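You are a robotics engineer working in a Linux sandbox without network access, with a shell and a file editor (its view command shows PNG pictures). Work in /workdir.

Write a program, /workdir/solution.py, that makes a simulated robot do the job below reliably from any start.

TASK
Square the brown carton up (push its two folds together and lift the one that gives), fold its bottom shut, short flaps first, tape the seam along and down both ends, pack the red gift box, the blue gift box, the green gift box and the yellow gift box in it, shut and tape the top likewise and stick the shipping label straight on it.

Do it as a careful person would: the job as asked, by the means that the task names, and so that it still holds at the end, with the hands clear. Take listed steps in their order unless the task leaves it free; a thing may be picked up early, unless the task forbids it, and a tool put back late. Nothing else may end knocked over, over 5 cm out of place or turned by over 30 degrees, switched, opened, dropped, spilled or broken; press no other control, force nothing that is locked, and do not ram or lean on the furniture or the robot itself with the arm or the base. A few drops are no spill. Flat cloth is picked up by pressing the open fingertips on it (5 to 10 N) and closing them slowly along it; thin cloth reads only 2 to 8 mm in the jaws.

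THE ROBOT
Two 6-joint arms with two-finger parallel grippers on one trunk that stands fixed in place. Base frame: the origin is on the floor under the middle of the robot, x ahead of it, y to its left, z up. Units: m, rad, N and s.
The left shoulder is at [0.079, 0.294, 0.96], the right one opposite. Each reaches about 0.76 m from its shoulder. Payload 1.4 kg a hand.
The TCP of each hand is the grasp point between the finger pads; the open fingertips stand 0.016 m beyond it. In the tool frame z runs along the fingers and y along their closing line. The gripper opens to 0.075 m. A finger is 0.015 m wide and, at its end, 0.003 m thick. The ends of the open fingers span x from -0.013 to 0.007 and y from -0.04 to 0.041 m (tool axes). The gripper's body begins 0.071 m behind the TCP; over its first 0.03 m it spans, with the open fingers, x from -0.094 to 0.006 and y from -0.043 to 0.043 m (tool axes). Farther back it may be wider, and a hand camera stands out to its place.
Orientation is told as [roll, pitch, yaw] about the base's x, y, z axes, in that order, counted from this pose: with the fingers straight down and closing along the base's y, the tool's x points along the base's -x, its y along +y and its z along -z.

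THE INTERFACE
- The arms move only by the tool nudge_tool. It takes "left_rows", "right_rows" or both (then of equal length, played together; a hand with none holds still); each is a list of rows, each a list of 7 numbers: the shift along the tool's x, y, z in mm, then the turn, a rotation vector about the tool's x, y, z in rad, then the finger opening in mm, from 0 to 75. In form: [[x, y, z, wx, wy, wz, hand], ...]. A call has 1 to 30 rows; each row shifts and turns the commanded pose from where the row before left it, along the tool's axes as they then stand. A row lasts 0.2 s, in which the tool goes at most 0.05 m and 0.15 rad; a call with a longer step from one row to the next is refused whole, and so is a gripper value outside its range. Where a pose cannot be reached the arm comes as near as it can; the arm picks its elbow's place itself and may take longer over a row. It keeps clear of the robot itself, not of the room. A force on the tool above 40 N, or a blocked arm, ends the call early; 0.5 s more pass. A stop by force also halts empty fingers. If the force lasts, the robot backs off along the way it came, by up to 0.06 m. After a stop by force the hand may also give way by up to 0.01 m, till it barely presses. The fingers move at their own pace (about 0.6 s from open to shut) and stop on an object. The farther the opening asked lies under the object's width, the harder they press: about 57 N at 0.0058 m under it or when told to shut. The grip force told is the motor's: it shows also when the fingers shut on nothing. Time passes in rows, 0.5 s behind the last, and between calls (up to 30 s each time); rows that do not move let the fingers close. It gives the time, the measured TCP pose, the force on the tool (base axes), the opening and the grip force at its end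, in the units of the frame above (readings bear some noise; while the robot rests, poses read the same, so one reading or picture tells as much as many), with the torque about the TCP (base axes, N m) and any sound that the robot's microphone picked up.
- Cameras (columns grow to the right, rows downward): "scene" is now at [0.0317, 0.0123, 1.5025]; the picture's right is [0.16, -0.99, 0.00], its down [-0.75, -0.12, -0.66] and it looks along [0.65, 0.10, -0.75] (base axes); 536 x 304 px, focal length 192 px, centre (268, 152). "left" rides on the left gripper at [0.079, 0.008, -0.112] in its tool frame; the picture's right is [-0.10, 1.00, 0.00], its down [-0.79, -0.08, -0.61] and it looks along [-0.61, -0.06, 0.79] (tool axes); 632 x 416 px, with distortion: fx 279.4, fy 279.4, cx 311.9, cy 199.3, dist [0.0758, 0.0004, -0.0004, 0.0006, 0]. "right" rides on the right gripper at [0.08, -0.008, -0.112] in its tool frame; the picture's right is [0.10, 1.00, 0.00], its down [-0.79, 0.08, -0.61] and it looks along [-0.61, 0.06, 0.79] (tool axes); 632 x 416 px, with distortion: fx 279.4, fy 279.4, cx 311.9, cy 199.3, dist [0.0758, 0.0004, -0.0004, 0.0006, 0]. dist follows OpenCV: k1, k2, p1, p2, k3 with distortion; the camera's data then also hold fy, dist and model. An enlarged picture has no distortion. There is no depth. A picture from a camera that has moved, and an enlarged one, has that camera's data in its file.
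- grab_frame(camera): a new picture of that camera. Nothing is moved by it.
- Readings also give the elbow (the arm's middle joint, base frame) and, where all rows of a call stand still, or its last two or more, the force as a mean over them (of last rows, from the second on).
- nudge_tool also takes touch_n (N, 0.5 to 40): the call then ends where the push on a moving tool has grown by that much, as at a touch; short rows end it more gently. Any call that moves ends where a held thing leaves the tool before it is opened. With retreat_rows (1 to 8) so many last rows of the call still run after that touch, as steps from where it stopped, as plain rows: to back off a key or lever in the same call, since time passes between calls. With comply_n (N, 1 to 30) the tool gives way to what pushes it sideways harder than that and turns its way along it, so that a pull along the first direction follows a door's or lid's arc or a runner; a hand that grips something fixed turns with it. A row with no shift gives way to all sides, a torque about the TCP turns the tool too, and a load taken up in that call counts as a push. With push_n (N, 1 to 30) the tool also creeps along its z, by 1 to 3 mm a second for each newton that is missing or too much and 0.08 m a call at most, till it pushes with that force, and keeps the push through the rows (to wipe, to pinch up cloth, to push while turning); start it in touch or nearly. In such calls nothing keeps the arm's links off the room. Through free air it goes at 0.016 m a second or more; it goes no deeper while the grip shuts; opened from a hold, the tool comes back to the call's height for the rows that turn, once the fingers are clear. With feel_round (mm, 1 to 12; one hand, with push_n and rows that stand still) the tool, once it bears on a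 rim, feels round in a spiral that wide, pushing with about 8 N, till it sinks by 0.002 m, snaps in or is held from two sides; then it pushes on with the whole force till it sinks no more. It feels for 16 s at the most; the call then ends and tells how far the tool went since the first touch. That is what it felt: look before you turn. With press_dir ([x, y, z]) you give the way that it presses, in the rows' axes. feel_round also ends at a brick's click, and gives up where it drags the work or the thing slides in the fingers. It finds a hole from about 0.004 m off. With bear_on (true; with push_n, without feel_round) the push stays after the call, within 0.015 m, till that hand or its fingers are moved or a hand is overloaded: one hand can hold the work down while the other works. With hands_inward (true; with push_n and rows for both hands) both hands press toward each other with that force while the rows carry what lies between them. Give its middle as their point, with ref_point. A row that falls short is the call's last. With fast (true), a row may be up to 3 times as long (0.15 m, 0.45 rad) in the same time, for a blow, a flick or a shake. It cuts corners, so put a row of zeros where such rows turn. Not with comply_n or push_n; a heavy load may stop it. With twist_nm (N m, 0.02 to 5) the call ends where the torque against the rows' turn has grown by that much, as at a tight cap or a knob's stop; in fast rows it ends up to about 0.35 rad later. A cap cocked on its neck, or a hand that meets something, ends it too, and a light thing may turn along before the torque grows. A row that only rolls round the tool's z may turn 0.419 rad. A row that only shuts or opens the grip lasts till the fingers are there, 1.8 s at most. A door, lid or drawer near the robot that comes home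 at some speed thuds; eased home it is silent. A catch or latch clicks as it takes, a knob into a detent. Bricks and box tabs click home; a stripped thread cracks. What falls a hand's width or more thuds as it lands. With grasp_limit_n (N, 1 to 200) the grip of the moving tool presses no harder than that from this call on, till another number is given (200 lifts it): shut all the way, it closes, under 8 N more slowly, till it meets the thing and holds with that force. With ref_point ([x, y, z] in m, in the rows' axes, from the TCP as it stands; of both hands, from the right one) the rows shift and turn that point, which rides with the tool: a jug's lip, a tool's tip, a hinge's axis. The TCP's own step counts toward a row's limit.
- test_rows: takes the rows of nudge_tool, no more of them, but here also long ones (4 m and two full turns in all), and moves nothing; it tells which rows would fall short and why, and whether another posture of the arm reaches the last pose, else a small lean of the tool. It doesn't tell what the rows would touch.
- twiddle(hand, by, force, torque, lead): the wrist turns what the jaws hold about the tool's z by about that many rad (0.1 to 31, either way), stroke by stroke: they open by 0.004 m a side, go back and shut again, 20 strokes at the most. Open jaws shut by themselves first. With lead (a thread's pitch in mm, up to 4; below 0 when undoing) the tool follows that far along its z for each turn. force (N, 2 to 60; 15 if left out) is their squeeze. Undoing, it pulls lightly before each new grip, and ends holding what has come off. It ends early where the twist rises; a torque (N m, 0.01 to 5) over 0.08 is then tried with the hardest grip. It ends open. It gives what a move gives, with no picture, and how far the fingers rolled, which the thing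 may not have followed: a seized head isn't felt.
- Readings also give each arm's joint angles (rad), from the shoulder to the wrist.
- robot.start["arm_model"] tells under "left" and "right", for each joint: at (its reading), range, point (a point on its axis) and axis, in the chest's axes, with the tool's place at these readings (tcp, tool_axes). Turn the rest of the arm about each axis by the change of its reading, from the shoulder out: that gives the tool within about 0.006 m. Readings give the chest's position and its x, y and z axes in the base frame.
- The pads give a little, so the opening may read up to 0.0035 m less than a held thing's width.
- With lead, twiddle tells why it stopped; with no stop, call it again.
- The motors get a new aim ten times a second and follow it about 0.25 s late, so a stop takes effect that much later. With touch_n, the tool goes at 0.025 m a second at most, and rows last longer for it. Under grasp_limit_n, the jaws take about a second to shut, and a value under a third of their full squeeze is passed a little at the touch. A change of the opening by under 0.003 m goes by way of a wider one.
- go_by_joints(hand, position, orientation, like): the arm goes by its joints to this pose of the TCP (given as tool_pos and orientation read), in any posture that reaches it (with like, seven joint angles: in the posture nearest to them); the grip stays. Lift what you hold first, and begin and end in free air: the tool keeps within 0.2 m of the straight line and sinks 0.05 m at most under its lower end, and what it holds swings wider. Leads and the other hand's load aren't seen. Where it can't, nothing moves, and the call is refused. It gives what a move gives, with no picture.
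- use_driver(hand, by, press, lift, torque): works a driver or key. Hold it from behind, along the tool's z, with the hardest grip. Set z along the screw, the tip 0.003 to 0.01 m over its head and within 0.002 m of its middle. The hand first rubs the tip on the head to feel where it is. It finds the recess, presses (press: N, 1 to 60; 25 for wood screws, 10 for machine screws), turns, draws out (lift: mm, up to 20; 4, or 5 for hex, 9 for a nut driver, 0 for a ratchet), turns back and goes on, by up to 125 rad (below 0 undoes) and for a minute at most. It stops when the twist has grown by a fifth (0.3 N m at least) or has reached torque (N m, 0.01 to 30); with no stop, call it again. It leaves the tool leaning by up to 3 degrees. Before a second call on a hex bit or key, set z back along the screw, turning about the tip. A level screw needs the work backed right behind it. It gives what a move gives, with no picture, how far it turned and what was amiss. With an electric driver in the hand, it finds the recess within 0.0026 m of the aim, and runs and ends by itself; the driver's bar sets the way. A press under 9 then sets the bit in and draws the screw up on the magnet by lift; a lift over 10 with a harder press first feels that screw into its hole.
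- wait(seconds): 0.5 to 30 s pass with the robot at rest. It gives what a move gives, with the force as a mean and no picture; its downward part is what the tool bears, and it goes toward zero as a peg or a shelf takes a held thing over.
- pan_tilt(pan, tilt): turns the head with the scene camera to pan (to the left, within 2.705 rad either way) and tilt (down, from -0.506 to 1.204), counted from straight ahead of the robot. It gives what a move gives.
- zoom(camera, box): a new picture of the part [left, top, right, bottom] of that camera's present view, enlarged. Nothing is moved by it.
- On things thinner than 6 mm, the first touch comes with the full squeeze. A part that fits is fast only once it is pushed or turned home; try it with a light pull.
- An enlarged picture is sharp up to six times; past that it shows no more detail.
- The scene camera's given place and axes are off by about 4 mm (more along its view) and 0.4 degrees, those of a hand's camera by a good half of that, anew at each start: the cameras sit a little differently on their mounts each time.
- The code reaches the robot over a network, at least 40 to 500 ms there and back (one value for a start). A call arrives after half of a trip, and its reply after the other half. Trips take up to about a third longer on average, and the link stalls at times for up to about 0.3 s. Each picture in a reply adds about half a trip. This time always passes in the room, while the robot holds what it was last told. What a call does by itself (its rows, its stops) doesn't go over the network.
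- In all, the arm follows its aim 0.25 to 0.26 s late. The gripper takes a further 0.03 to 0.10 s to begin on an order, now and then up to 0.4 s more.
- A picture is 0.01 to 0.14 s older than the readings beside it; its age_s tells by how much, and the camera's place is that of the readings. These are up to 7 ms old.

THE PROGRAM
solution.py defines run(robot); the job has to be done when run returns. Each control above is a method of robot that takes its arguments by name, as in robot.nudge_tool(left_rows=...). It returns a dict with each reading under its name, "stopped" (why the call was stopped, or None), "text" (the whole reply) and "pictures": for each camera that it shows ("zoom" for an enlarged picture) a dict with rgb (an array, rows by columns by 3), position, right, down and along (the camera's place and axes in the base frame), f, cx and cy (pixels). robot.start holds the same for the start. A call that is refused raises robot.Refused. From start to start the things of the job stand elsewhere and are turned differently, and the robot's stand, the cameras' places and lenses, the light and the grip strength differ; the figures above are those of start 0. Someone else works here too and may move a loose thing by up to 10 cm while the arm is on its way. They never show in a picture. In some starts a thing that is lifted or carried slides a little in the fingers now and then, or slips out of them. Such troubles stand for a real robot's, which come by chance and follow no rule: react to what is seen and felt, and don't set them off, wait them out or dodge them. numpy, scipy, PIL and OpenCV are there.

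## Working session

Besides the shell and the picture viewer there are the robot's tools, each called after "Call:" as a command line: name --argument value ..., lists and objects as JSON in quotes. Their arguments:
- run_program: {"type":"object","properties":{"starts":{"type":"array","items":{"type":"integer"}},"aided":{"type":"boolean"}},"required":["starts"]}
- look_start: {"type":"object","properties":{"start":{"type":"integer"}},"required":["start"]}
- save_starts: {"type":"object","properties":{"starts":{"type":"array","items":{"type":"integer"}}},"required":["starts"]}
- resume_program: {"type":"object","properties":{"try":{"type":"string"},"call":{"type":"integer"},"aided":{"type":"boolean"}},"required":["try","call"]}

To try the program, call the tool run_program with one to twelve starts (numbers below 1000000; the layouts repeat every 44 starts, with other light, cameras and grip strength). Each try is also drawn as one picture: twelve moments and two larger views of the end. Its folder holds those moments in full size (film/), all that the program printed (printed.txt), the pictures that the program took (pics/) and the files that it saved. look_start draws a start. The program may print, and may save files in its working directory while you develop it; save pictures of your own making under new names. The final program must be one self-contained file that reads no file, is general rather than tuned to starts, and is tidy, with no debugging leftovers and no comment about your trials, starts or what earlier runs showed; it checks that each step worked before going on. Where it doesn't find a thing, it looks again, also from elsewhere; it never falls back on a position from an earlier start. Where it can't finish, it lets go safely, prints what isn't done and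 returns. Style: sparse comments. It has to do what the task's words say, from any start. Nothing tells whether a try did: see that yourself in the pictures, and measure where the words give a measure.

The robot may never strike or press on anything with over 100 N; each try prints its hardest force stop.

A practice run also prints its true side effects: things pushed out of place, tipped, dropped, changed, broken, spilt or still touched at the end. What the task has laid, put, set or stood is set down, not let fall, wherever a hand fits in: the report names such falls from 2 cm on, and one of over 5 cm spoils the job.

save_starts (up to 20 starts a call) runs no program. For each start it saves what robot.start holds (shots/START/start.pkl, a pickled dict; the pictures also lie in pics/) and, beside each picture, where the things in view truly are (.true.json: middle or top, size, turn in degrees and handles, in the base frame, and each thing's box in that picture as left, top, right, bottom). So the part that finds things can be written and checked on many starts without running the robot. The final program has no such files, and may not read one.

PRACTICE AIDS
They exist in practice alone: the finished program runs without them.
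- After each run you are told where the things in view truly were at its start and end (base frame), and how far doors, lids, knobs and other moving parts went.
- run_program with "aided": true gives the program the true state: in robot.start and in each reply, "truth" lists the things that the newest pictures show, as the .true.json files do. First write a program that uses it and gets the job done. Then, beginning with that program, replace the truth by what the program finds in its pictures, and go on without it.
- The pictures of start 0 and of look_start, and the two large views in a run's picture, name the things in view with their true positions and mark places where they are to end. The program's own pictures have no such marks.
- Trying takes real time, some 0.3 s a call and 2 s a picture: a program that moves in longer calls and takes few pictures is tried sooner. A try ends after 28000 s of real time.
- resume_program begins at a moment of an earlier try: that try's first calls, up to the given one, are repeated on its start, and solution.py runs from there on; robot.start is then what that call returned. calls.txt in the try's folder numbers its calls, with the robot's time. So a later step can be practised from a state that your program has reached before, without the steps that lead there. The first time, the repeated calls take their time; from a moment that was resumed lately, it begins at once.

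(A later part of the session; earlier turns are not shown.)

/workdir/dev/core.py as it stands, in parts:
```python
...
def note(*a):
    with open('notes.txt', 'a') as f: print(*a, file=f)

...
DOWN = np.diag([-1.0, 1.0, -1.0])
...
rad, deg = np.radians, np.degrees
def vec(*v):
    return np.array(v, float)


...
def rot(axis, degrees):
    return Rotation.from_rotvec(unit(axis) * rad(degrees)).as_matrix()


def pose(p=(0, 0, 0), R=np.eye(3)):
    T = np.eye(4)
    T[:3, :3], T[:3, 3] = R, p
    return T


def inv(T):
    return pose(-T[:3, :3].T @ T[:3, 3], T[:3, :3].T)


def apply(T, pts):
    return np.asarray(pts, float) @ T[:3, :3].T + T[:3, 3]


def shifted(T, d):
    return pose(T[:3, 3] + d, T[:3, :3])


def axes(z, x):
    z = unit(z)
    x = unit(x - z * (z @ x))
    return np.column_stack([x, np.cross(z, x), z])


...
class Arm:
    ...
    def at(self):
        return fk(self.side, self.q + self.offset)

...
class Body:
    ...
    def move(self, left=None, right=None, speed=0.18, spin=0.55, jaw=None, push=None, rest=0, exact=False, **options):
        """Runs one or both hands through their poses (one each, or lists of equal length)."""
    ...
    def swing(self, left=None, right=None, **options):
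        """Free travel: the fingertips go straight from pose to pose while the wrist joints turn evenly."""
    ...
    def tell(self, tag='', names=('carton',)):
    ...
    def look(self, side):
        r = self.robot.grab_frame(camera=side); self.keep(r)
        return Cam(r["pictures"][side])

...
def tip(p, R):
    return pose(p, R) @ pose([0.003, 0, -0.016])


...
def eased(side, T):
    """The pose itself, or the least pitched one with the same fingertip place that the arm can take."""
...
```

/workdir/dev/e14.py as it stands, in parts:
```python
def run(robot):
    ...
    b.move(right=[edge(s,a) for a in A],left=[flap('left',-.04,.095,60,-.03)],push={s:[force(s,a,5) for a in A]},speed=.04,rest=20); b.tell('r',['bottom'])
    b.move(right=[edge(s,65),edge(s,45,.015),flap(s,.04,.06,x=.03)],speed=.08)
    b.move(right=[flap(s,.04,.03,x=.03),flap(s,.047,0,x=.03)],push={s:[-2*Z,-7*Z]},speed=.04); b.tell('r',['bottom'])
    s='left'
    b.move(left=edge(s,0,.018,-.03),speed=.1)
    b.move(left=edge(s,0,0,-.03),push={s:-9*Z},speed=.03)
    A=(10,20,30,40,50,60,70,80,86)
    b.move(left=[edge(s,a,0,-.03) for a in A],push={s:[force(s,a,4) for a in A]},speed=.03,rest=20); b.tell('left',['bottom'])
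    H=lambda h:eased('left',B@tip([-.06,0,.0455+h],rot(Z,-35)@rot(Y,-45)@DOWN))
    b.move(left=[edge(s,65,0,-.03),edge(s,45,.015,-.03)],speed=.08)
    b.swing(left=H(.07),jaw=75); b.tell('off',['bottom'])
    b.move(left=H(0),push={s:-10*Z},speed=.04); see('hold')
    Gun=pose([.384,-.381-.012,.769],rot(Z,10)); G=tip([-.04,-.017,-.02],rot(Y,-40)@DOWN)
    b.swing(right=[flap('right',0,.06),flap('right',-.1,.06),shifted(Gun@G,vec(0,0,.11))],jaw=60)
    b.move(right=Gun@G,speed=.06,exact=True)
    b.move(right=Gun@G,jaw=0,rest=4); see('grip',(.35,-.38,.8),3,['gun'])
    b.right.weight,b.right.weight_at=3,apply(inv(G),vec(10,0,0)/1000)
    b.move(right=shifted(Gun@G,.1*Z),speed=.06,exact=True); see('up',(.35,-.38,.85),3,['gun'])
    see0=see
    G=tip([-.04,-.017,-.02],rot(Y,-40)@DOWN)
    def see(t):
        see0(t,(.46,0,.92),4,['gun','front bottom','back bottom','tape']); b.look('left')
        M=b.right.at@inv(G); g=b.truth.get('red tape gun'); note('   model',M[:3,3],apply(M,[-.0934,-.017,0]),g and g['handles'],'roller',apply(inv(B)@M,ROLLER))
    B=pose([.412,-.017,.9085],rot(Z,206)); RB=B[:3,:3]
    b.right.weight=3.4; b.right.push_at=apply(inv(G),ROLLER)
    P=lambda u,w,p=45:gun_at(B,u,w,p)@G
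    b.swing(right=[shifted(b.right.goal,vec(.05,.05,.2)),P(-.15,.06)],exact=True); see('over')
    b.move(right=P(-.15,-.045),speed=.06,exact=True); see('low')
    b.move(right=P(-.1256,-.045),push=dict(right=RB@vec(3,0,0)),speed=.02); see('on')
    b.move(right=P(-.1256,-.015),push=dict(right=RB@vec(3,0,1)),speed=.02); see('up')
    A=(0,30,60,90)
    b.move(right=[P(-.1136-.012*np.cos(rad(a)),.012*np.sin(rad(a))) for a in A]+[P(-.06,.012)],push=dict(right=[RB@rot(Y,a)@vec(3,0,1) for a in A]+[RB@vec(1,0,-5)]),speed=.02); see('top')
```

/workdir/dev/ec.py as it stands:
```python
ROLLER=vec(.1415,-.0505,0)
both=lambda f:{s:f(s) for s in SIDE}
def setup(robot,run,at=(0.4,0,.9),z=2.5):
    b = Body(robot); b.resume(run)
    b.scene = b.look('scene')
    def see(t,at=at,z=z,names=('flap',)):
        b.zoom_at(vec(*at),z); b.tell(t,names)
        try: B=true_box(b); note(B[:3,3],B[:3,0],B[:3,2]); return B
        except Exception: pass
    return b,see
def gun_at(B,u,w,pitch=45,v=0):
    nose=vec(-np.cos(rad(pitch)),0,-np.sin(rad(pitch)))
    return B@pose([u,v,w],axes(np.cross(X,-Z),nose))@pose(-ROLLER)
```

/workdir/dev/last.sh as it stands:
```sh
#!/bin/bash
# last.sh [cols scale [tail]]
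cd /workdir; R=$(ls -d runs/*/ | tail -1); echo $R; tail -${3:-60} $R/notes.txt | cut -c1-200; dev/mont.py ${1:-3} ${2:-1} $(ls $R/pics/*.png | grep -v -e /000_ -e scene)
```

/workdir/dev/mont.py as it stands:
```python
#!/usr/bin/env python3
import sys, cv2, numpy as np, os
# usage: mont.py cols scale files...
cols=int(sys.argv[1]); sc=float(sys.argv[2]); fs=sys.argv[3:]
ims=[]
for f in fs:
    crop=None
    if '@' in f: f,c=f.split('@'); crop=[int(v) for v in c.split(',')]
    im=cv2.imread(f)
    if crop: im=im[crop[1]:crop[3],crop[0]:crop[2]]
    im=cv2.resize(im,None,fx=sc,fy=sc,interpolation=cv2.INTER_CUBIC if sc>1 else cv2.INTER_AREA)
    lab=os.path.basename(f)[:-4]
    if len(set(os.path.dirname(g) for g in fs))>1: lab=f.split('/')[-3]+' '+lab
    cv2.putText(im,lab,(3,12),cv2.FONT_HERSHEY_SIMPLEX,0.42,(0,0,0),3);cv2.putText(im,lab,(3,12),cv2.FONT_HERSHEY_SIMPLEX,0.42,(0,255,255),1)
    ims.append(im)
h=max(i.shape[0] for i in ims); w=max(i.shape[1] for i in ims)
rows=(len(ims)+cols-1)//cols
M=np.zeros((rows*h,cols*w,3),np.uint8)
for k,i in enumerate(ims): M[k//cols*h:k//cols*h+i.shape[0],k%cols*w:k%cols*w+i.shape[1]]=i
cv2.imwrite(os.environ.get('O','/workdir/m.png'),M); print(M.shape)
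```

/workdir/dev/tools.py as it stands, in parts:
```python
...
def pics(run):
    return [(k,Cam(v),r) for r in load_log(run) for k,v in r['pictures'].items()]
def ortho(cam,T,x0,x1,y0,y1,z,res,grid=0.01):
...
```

View /workdir/m.png

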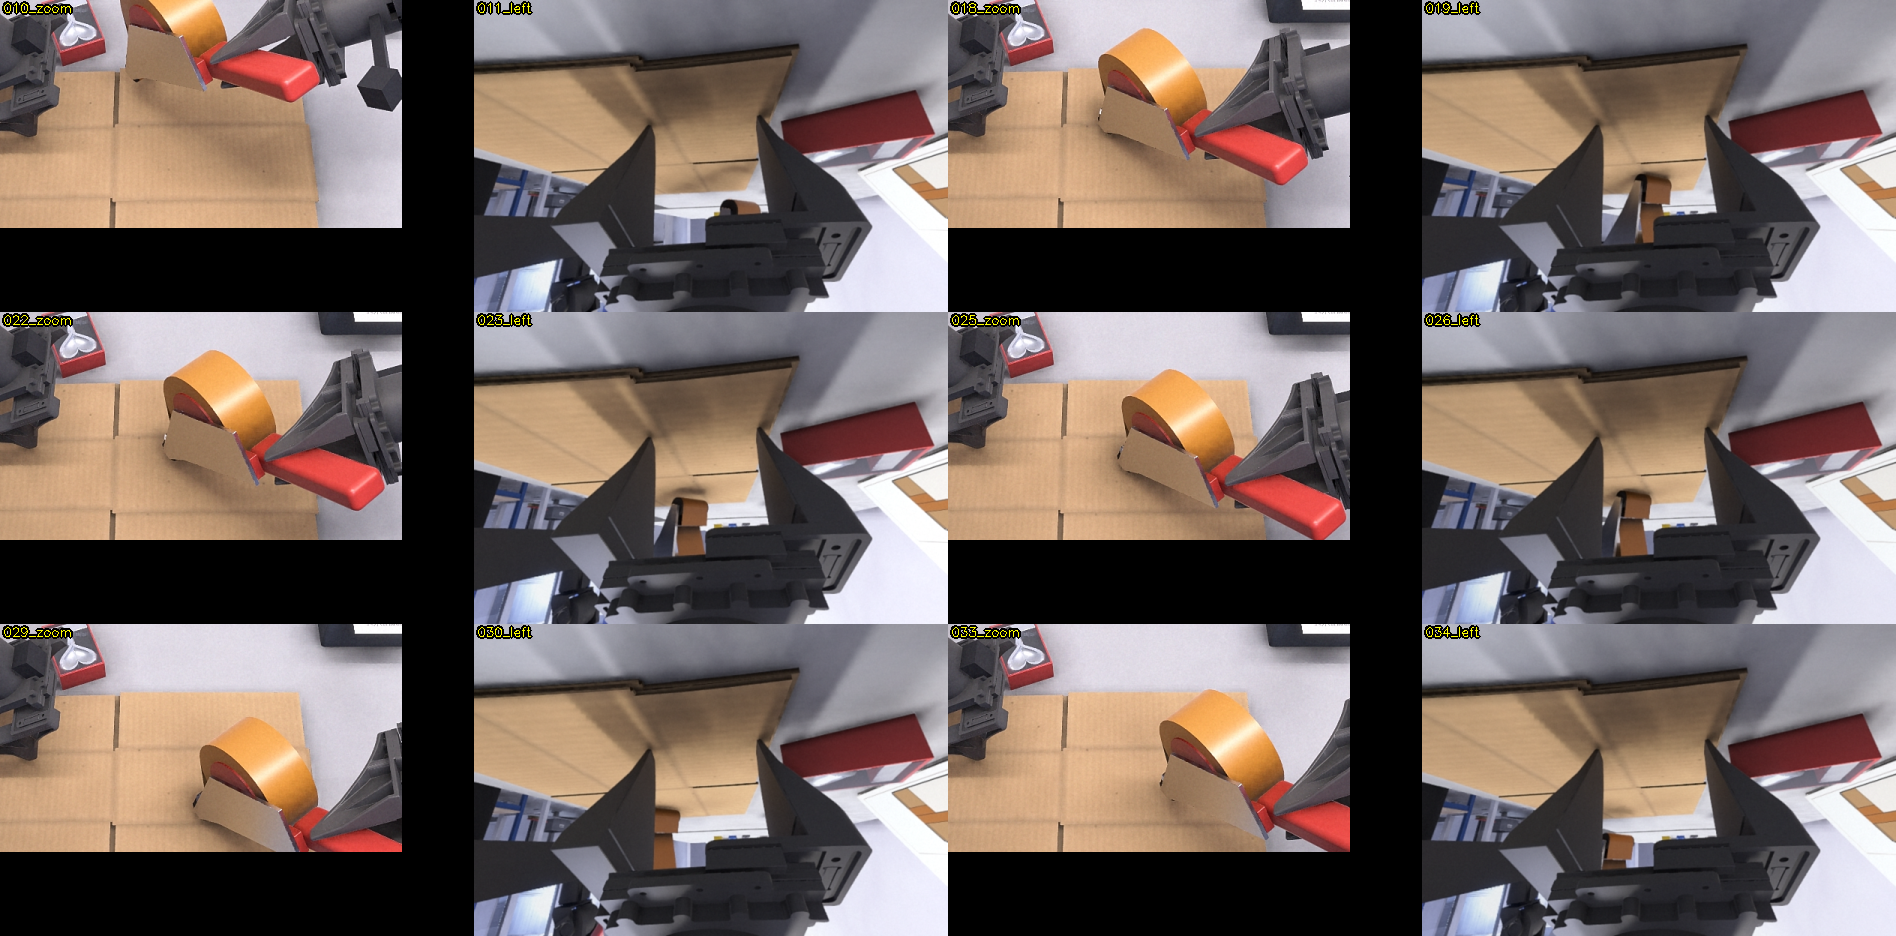

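```bash
cd /workdir && python3 - <<'E'
import cv2,numpy as np
R='runs/031_start2/pics/'
ims=[cv2.resize(cv2.imread(R+f)[::-1,::-1][y:y+120,x:x+120],None,fx=4,fy=4,interpolation=cv2.INTER_CUBIC) for f,x,y in (('019_left.png',265,85),('023_left.png',285,80),('026_left.png',295,80))]
z=cv2.resize(cv2.imread('runs/005_start2/pics/005_zoom.png')[55:175,235:355],None,fx=4,fy=4,interpolation=cv2.INTER_CUBIC)
cv2.imwrite('m.png',np.hstack(ims+[z]))
E
```

```text
(no output)
```

View /workdir/m.png

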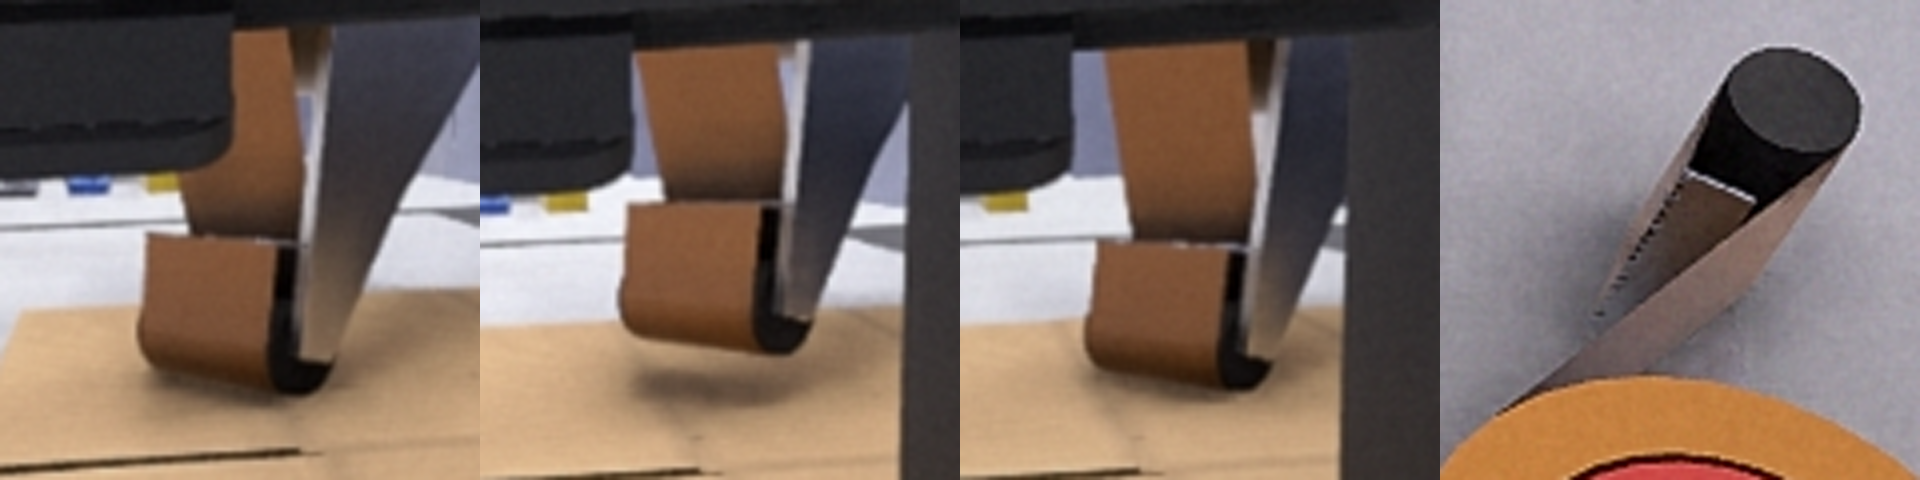

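```bash
cd /workdir && python3 - <<'E'
import cv2,numpy as np
im=cv2.imread('runs/030_start2/film.png'); print(im.shape)
h=im.shape[0]
a=im[int(h*.58):]
b=np.hstack([cv2.imread(f'runs/030_start2/pics/{n}_left.png') for n in (142,145)])
b=cv2.resize(b,(a.shape[1],int(b.shape[0]*a.shape[1]/b.shape[1])))
cv2.imwrite('m.png',np.vstack([a,b]))
E
```

```text
(1000, 1280, 3)
```

View /workdir/m.png

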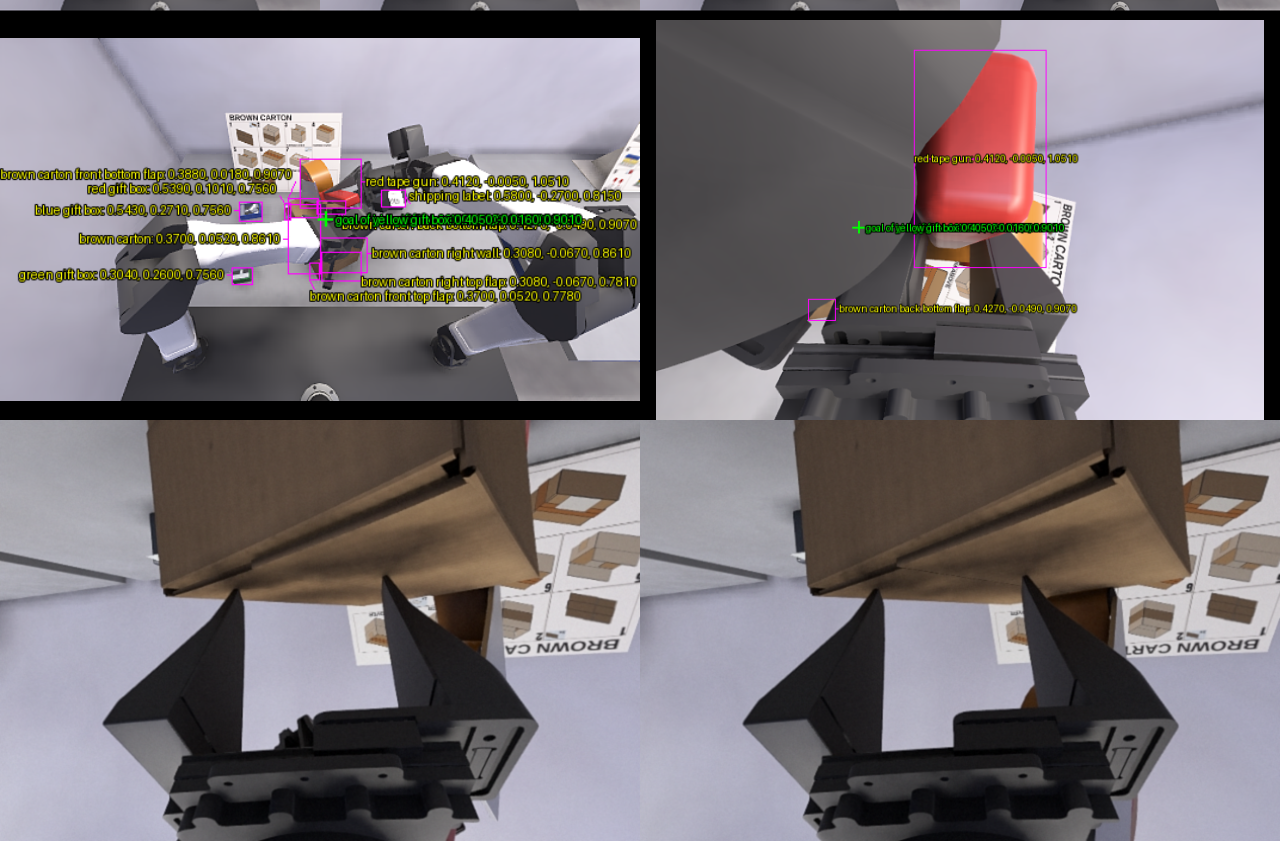

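```bash
cd /workdir && python3 - <<'E'
s=open('dev/e14.py').read()
s=s.replace("tip([-.06,0,.0455+h],rot(Z,-35)@rot(Y,-45)@DOWN)","tip([-.07,0,.0455+h],rot(Z,-45)@rot(Y,-50)@DOWN)")
s=s.replace("; see('grip',(.35,-.38,.8),3,['gun'])","").replace("; see('up',(.35,-.38,.85),3,['gun'])","").replace("; see('hold')","; b.tell('hold',['bottom'])")
s=s[:s.index("    see0=see")]+"""    see0=see
    def see(t,pic=True):
        if pic: see0(t,(.4,0,.9),3.5,['gun','front bottom','back bottom','tape']); b.look('left')
        M=b.right.at@inv(G)
        note('##',t,'roller',(apply(inv(B)@M,ROLLER)*1000).round(),'F',(RB.T@b.right.force).round(1))
    B=pose([.414,-.028,.9085],rot(Z,206)); RB=B[:3,:3]
    b.right.weight=3.8; b.right.push_at=apply(inv(G),ROLLER)
    P=lambda u,w,p=45:gun_at(B,u,w,p)@G
    go=lambda L,F,**k:b.move(right=[P(*l) for l in L],push=dict(right=[RB@vec(f[0],0,f[1]) for f in F]),speed=.02,**k)
    b.swing(right=[shifted(b.right.goal,vec(.05,.05,.2)),P(-.15,.06)])
    b.move(right=P(-.15,-.045),speed=.06,exact=True)
    go([(-.1256,-.045)],[(4,0)],rest=5); see('on',0)
    go([(-.1256,-.025)],[(3,2)]); see('up',0)
    go([(-.1256,-.005)],[(3,2)]); see('up',0)
    go([(-.122,.009),(-.11,.012)],[(3,0),(2,-4)]); see('corner',0)
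    go([(-.09,.012)],[(2,-5)]); see('top',0)
    go([(-.06,.012)],[(2,-5)]); see('top',0)
    S=lambda h:eased('left',B@tip([0,-.06,h],rot(Z,180)@rot(X,-40)@axes(-Z,Y)))
    b.move(left=H(.03),speed=.05); b.tell('free',['bottom'])
    b.swing(left=[shifted(H(.04),vec(-.03,.12,0)),shifted(S(.05),.04*Y)]); see('free')
    b.move(left=[S(.02),S(0)],push=dict(left=[0*Z,-10*Z]),speed=.04)
    go([(0,.012)],[(2,-5)]); see('mid',0)
    go([(.11,.012,40)],[(2,-5)]); see('end')
    go([(.122,.009,38),(.1256,-.005,36)],[(-1,-4),(-3,-3)]); see('corner',0)
    go([(.1256,-.055,35)],[(-3,-3)]); see('down')
    for u,w,p in ((.128,-.065,45),(.132,-.07,58),(.138,-.08,70),(.14,-.09,80)):
        try: go([(u,w,p)],[(-3,-4)],spin=.3); see(p,p>60)
        except Trouble as e: note(e)
    go([(.19,-.04,45)],[(0,0)],spin=.3); see('away')
"""
open('dev/e16.py','w').write(s)
E
cat dev/core.py dev/ec.py dev/e16.py > solution.py; grep -n "^75" runs/027_start2/calls.txt; head -3 runs/030_start2/notes.txt
```

```text
75:75 164.9 s nudge_tool
resumed 164.9 164.9 [array([-0.0001, -0.0001,  0.    ]), array([-0.0001, -0.0001, -0.0002])]
 t173.9 l (324 84 1011) e(0 1 2)(-0 0 0) F(2 -1 -0) w0.0
 t173.9 r (398 -29 908) e(-2 -4 -8)(-1 2 -1) F(-1 -3 9) w0.0
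```

```bash
cd /workdir && python3 dev/fake.py 027_start2 164.9 2>&1 | tail -2; grep cannot /tmp/dry/notes.txt
```

```text
    raise Trouble(f"the {s} hand cannot reach {worst[:3, 3]} {joints_for(s, worst)}")
<run_path>.Trouble: the left hand cannot reach [ 0.4903 -0.0019  0.992 ] (array([ 0.5677,  1.2467,  0.2402,  2.5135,  1.3906, -2.9882]), np.float64(-1.814811507514137))
```

```bash
cd /workdir && sed -i "s/H=lambda h:eased/H=lambda h,B=B:eased/" dev/e16.py && cat dev/core.py dev/ec.py dev/e16.py > solution.py; python3 dev/fake.py 027_start2 164.9 2>&1 | tail -2; grep cannot /tmp/dry/notes.txt
```

```text
  ret = ret.dtype.type(ret / rcount)
dry ok
```

Call:
resume_program --try "027_start2" --call 75 --aided true

```text
start 2: the program ran to its end; ended at 301 s after 50 calls; force stops 0; side effects: parcel front bottom is still touched; parcel gun is still touched; picture: runs/032_start2/film.png
truly, at the start (base frame, m): brown carton middle [0.36, 0.085, 0.742], turned -90.0 degrees; red gift box middle [0.539, 0.101, 0.756], turned 111.0 degrees; brown carton inside top [0.32, 0.085, 0.818], turned -90.0 degrees; blue gift box middle [0.543, 0.271, 0.756], turned -169.0 degrees; green gift box middle [0.304, 0.26, 0.756], turned -80.0 degrees; yellow gift box middle [0.408, 0.466, 0.756], turned -123.0 degrees; shipping label middle [0.58, -0.27, 0.815], turned -90.0 degrees; red tape gun middle [0.384, -0.381, 0.769], turned 10.0 degrees; brown carton left bottom flap middle [0.28, 0.12, 0.748], turned to 0.0 degrees (shut 90.0, open 0.0); brown carton left wall middle [0.36, 0.12, 0.748], turned to 2.0 degrees (shut 90.0, open 0.0); brown carton front bottom flap middle [0.276, 0.085, 0.742], turned to 0.0 degrees (shut 90.0,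 open 0.0); brown carton left top flap middle [0.44, 0.12, 0.748], turned to 0.0 degrees (shut 90.0, open 0.0); brown carton front top flap middle [0.444, 0.085, 0.742], turned to 0.0 degrees (shut 90.0, open 0.0); brown carton right bottom flap middle [0.28, -0.1, 0.744], turned to -0.0 degrees (shut 90.0, open 0.0); brown carton right wall middle [0.36, -0.1, 0.744], turned to 2.0 degrees (shut 90.0, open 0.0); label feeder middle [0.606, -0.27, 0.777], turned -90.0 degrees
truly, at the end (base frame, m): brown carton middle [0.38, 0.045, 0.861], turned -154.0 degrees; brown carton inside top [0.413, -0.024, 0.901], turned -154.0 degrees; blue gift box middle [0.543, 0.271, 0.756], turned -169.0 degrees; green gift box middle [0.304, 0.26, 0.756], turned -80.0 degrees; yellow gift box middle [0.408, 0.466, 0.756], turned -123.0 degrees; shipping label middle [0.58, -0.27, 0.815], turned -90.0 degrees; brown carton front bottom flap middle [0.396, 0.011, 0.906], turned to 90.3 degrees (shut 90.0, open 0.0); red tape gun middle [0.182, -0.135, 0.998], turned 16.0 degrees; brown carton right bottom flap middle [0.348, -0.054, 0.903], turned to 90.0 degrees (shut 90.0, open 0.0); brown carton back bottom flap middle [0.434, -0.057, 0.907], turned to 89.9 degrees (shut 90.0, open 0.0); brown carton left wall middle [0.516, 0.026, 0.861], turned to 91.6 degrees (shut 90.0, open 0.0); brown carton front top flap middle [0.378, 0.049, 0.777], turned to -6.4 degrees (shut 90.0, open 0.0); brown carton right wall middle [0.315, -0.072, 0.861], turned to 91.6 degrees (shut 90.0, open 0.0); brown carton back wall middle [0.451, -0.091, 0.861], turned to 88.4 degrees (shut 90.0, open 0.0); brown carton right top flap middle [0.315, -0.072, 0.781], turned to -0.0 degrees (shut 90.0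, open 0.0); leaflet middle [0.744, 0.13, 0.873], turned -90.0 degrees
truly, parts that move: brown carton left bottom flap turns from 90 (shut) to 0 (open) degrees: 0 at the start, 0 to 90.2 on the way, 90 at the end; brown carton left wall turns from 90 (shut) to 0 (open) degrees: 2 at the start, 2 to 91.7 on the way, 91.6 at the end; brown carton front bottom flap turns from 90 (shut) to 0 (open) degrees: 0 at the start, -1.5 to 90.3 on the way, 90.3 at the end; brown carton left top flap turns from 90 (shut) to 0 (open) degrees: 0 at the start, 0 to 0 on the way, -0 at the end; brown carton front top flap turns from 90 (shut) to 0 (open) degrees: 0 at the start, -6.4 to 5.4 on the way, -6.4 at the end; brown carton right bottom flap turns from 90 (shut) to 0 (open) degrees: -0 at the start, -0 to 90 on the way, 90 at the end; brown carton right wall turns from 90 (shut) to 0 (open) degrees: 2 at the start, 2 to 91.7 on the way, 91.6 at the end; brown carton back bottom flap turns from 90 (shut) to 0 (open) degrees: 62.4 at the start, 50.9 to 90.3 on the way, 89.9 at the end
```

```bash
cd /workdir && dev/last.sh 4 0.75 62
```

```text
runs/032_start2/
 t199.8 l (331 -45 981) e(-2 -1 -3)(-0 1 -1) F(-1 4 -1) w75.0
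## off bbf 90, fbf 42, lbf 90, rbf 90
 t202.6 l (338 -47 921) e(5 -2 7)(-1 -2 -0) F(-1 0 12) w75.0
## hold bbf 90, fbf 88, lbf 90, rbf 90
 t208.4 r (334 -417 868) e(-2 2 -1)(0 0 -0) F(2 -1 1) w59.6
 t211.9 r (332 -417 756) e(-3 2 -3)(-0 1 0) F(-1 1 -2) w59.6
 t214.4 r (333 -416 757) e(-3 3 -3)(1 0 0) F(-2 2 1) w22.0
 t217.8 r (330 -416 855) e(-6 4 -4)(1 2 -0) F(1 -1 -4) w21.8
 t224.3 r (441 -3 1119) e(-6 -4 -14)(-2 1 0) F(-4 -0 -7) w21.8
 t227.7 r (441 -4 1023) e(-6 -3 -5)(-1 2 -0) F(-0 0 -3) w21.8
 t231.2 r (424 -13 1028) e(6 3 6)(1 -1 0) F(6 4 -1) w21.8
## on roller [-132.   -0.  -39.] F [-7.3 -0.3 -1.3]
 t233.2 r (417 -15 1049) e(-9 4 3)(1 2 1) F(0 0 -5) w21.8
## up roller [-119.   -7.  -22.] F [-0.6 -0.1 -5.4]
 t235.1 r (415 -16 1063) e(-14 2 -5)(1 3 1) F(0 1 -6) w21.8
## up roller [-114.   -8.  -10.] F [-0.9 -0.8 -5.5]
 t237.8 r (401 -21 1076) e(-14 2 -10)(0 3 1) F(6 1 -0) w21.8
## corner roller [-98.  -8.   2.] F [-5.6  1.2 -0.3]
 t239.8 r (381 -30 1077) e(-15 1 -9)(0 3 1) F(4 1 2) w21.8
## top roller [-77.  -8.   3.] F [-3.5  0.9  2.1]
 t242.5 r (362 -43 1077) e(-7 -0 -10)(-0 3 0) F(6 2 0) w21.8
## top roller [-53.  -3.   2.] F [-6.4  0.9  0.4]
 t244.0 l (325 -36 929) e(-8 9 -16)(4 1 -1) F(-0 0 -2) w75.0
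   > heard: rip
## free bbf 90, fbf 90, lbf 90, rbf 90
 t248.7 l (382 80 965) e(0 3 -4)(1 0 1) F(-4 1 -0) w75.0
## free bbf 90, fbf 89, rtg [0.4, -0.016, 1.054] y31 t92
[ 0.4103 -0.0141  0.8612] [-0.8944 -0.4472  0.0014] [-0.0015 -0.     -1.    ]
## free roller [-46.  -4.   4.] F [-3.3  0.5  2.1]
 t253.2 l (386 42 925) e(4 5 6)(-0 0 2) F(-1 5 18) w74.8
 t257.1 r (313 -74 1074) e(2 -14 -11)(-2 2 -2) F(5 -1 2) w21.8
   > heard: rip, rip
## mid roller [ 4. 14.  1.] F [-4.1  2.9  2.1]
   > heard: rip, rip
 t265.7 r (192 -124 1067) e(-13 -3 -11)(-1 3 -0) F(2 1 2) w21.8
   > heard: rip
## end bbf 90, fbf 90, rtg [0.237, -0.095, 1.046] y29 t90
[ 0.4144 -0.0221  0.8611] [-0.8944 -0.4472  0.0014] [-0.0007 -0.0017 -1.    ]
## end roller [123.  -3.   1.] F [-2.4  0.2  2.2]
 t270.4 r (174 -137 1032) e(-6 -15 -22)(-3 3 -2) F(-0 -1 -3) w21.8
## corner roller [137.  11. -27.] F [ 0.7  0.8 -2.8]
 t274.1 r (172 -139 979) e(-6 -15 -23)(-4 3 -1) F(-2 -0 -2) w21.8
## down bbf 90, fbf 90, rtg [0.222, -0.114, 0.957] y25 t87
[ 0.4143 -0.0224  0.8611] [-0.8958 -0.4444  0.0013] [-0.0011 -0.0007 -1.    ]
## down roller [137.  11. -78.] F [ 1.7 -0.5 -2.4]
 t277.8 r (193 -129 989) e(-7 -16 -23)(-4 3 -1) F(-3 -0 -5) w21.8
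## 45 roller [142.  12. -88.] F [ 2.8 -0.9 -4.6]
 t280.8 r (213 -113 1016) e(-31 -8 -12)(-1 6 -0) F(-9 -6 1) w21.8
   > heard: snap
## 58 roller [163.  -6. -82.] F [10.7  0.9  1.3]
 t283.7 r (235 -97 1037) e(-45 2 11)(1 7 0) F(-13 -8 8) w21.8
## 70 bbf 90, fbf 90, rtg [0.258, -0.08, 0.982] y34 t92
[ 0.4144 -0.0222  0.8611] [-0.8939 -0.4483  0.0014] [-0.0006 -0.002  -1.    ]
## 70 roller [177. -21. -69.] F [15.1  2.   8.5]
 t288.0 r (259 -81 1051) e(-57 12 37)(3 9 -1) F(-13 -9 14) w21.8
## 80 bbf 90, fbf 90, rtg [0.271, -0.069, 0.991] y35 t91
[ 0.4144 -0.0221  0.8611] [-0.8944 -0.4472  0.0014] [-0.0007 -0.0017 -1.    ]
## 80 roller [186. -36. -53.] F [15.8  2.2 14.2]
 t299.5 r (135 -152 1030) e(-5 -2 -1)(-1 1 -0) F(1 1 -2) w21.8
## away bbf 90, fbf 90, rtg [0.183, -0.135, 0.998] y16 t83
[ 0.4154 -0.0231  0.8611] [-0.8944 -0.4472  0.0014] [-0.0007 -0.0017 -1.    ]
## away roller [195.  -1. -41.] F [-1.6 -0.  -2.2]
(936, 1896, 3)
```

View /workdir/m.png

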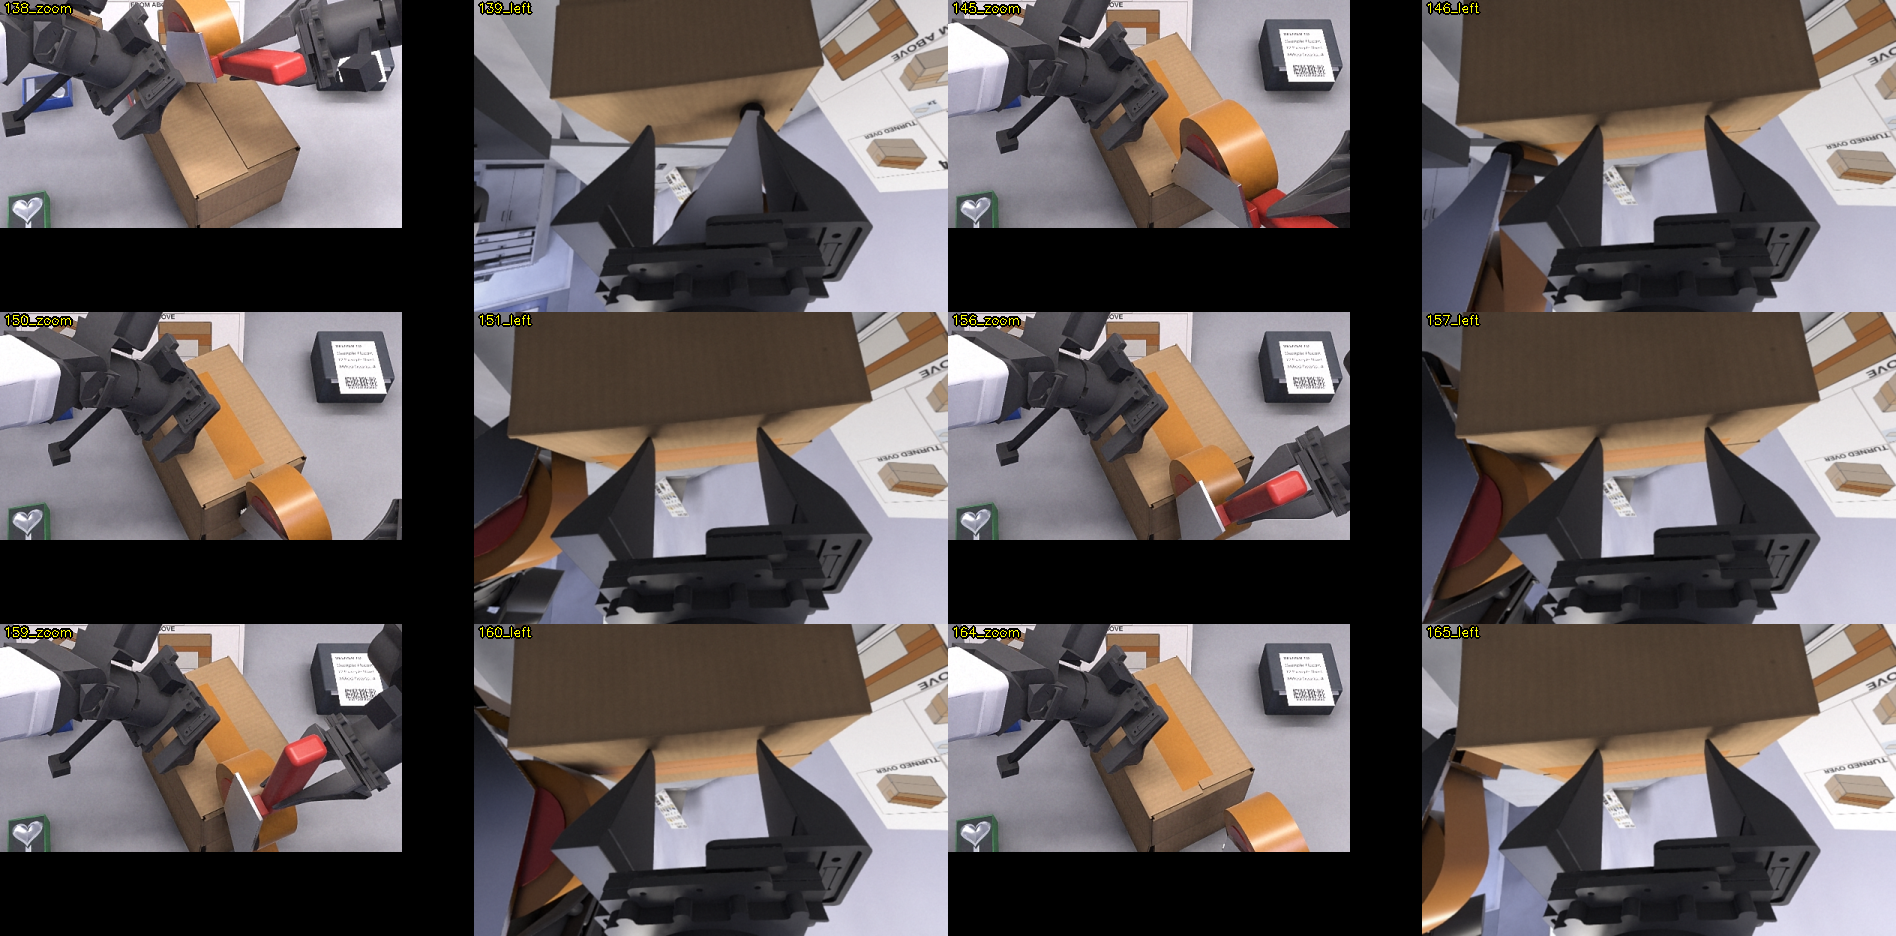

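```bash
cd /workdir && python3 - <<'E'
import cv2,numpy as np
R='runs/032_start2/pics/'
z=lambda f,x,y,w,h,k,fl=1:cv2.resize(cv2.imread(R+f)[y:y+h,x:x+w][::fl,::fl],None,fx=k,fy=k,interpolation=cv2.INTER_CUBIC)
a=np.hstack([z('150_zoom.png',220,30,240,270,2),z('164_zoom.png',220,30,240,270,2),z('151_left.png',0,90,160,180,3,-1),z('165_left.png',0,130,160,180,3,-1)])
cv2.imwrite('m.png',a)
E
```

```text
(no output)
```

View /workdir/m.png

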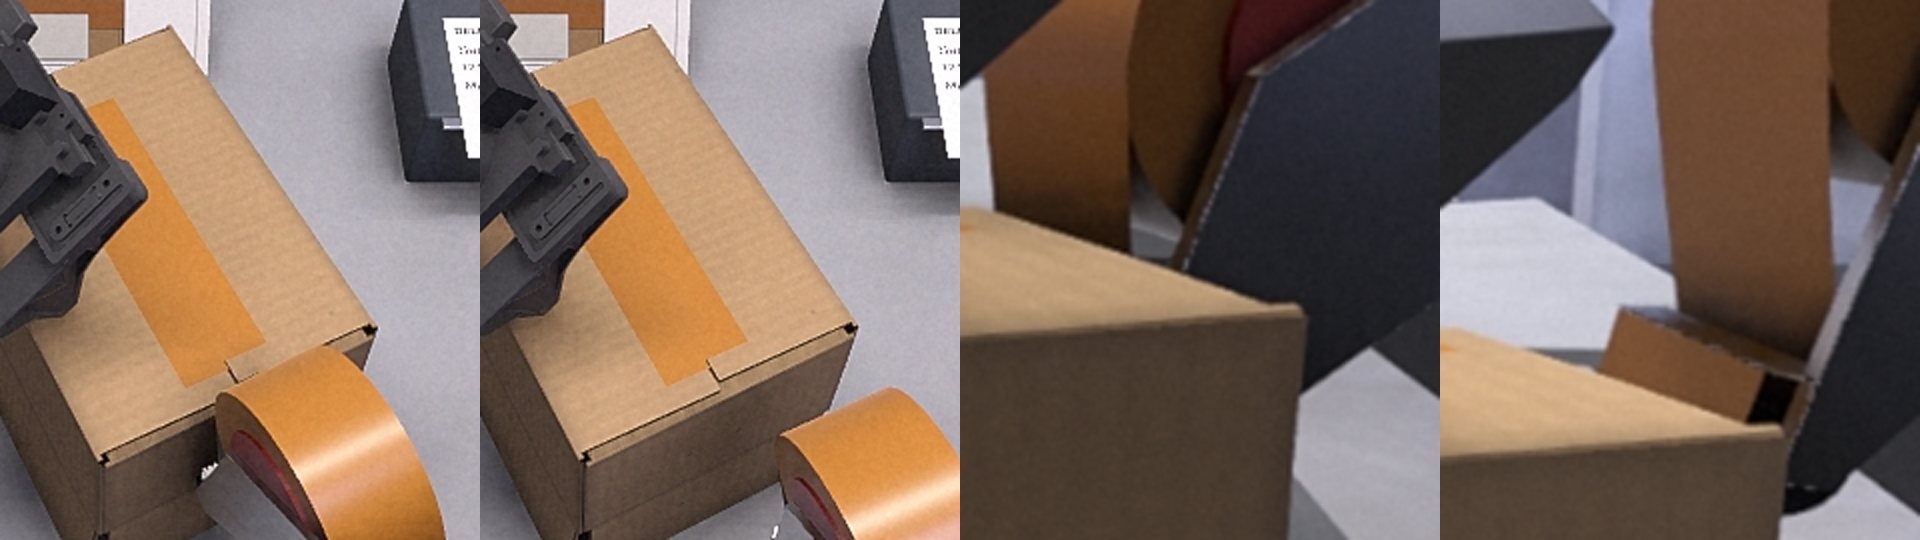

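```bash
cd /workdir && python3 - <<'E'
import sys; sys.path.insert(0,'dev')
from tools import *
P=pics('032_start2')
k,c,r=[p for p in P if p[0]=='zoom'][-1]
B=pose([.4154,-.0231,.9085],rot(Z,206.5))
im=ortho(c,B,-.14,.14,-.1,.1,0,.0003,.02)
cv2.imwrite('m.png',im)
for k,c,r in P:
    if k=='zoom':
        t=[t for t in r['truth'] if 'gun' in t['name']][0]
        d=np.array(t['handles'][0])-t['centre']; print(t['centre'],t['handles'],t['yaw'],t['tilt'],deg(np.arcsin(d[2]/np.linalg.norm(d)))+10.3,t['foot_top_z'])
E
```

```text
[0.4, -0.016, 1.054] [[0.33, -0.056, 1.105]] 31.0 92 42.61651009984281 [0.903, 1.205]
[0.237, -0.095, 1.046] [[0.163, -0.136, 1.089]] 29.0 90 37.243316121620154 [0.903, 1.189]
[0.222, -0.114, 0.957] [[0.144, -0.152, 0.996]] 25.0 87 34.503675800286445 [0.817, 1.097]
[0.258, -0.08, 0.982] [[0.219, -0.104, 1.065]] 34.0 92 71.41346632881827 [0.815, 1.148]
[0.271, -0.069, 0.991] [[0.246, -0.083, 1.082]] 35.0 91 82.82239051641615 [0.831, 1.152]
[0.183, -0.135, 0.998] [[0.105, -0.16, 1.047]] 16.0 83 41.18907116521463 [0.848, 1.149]
```

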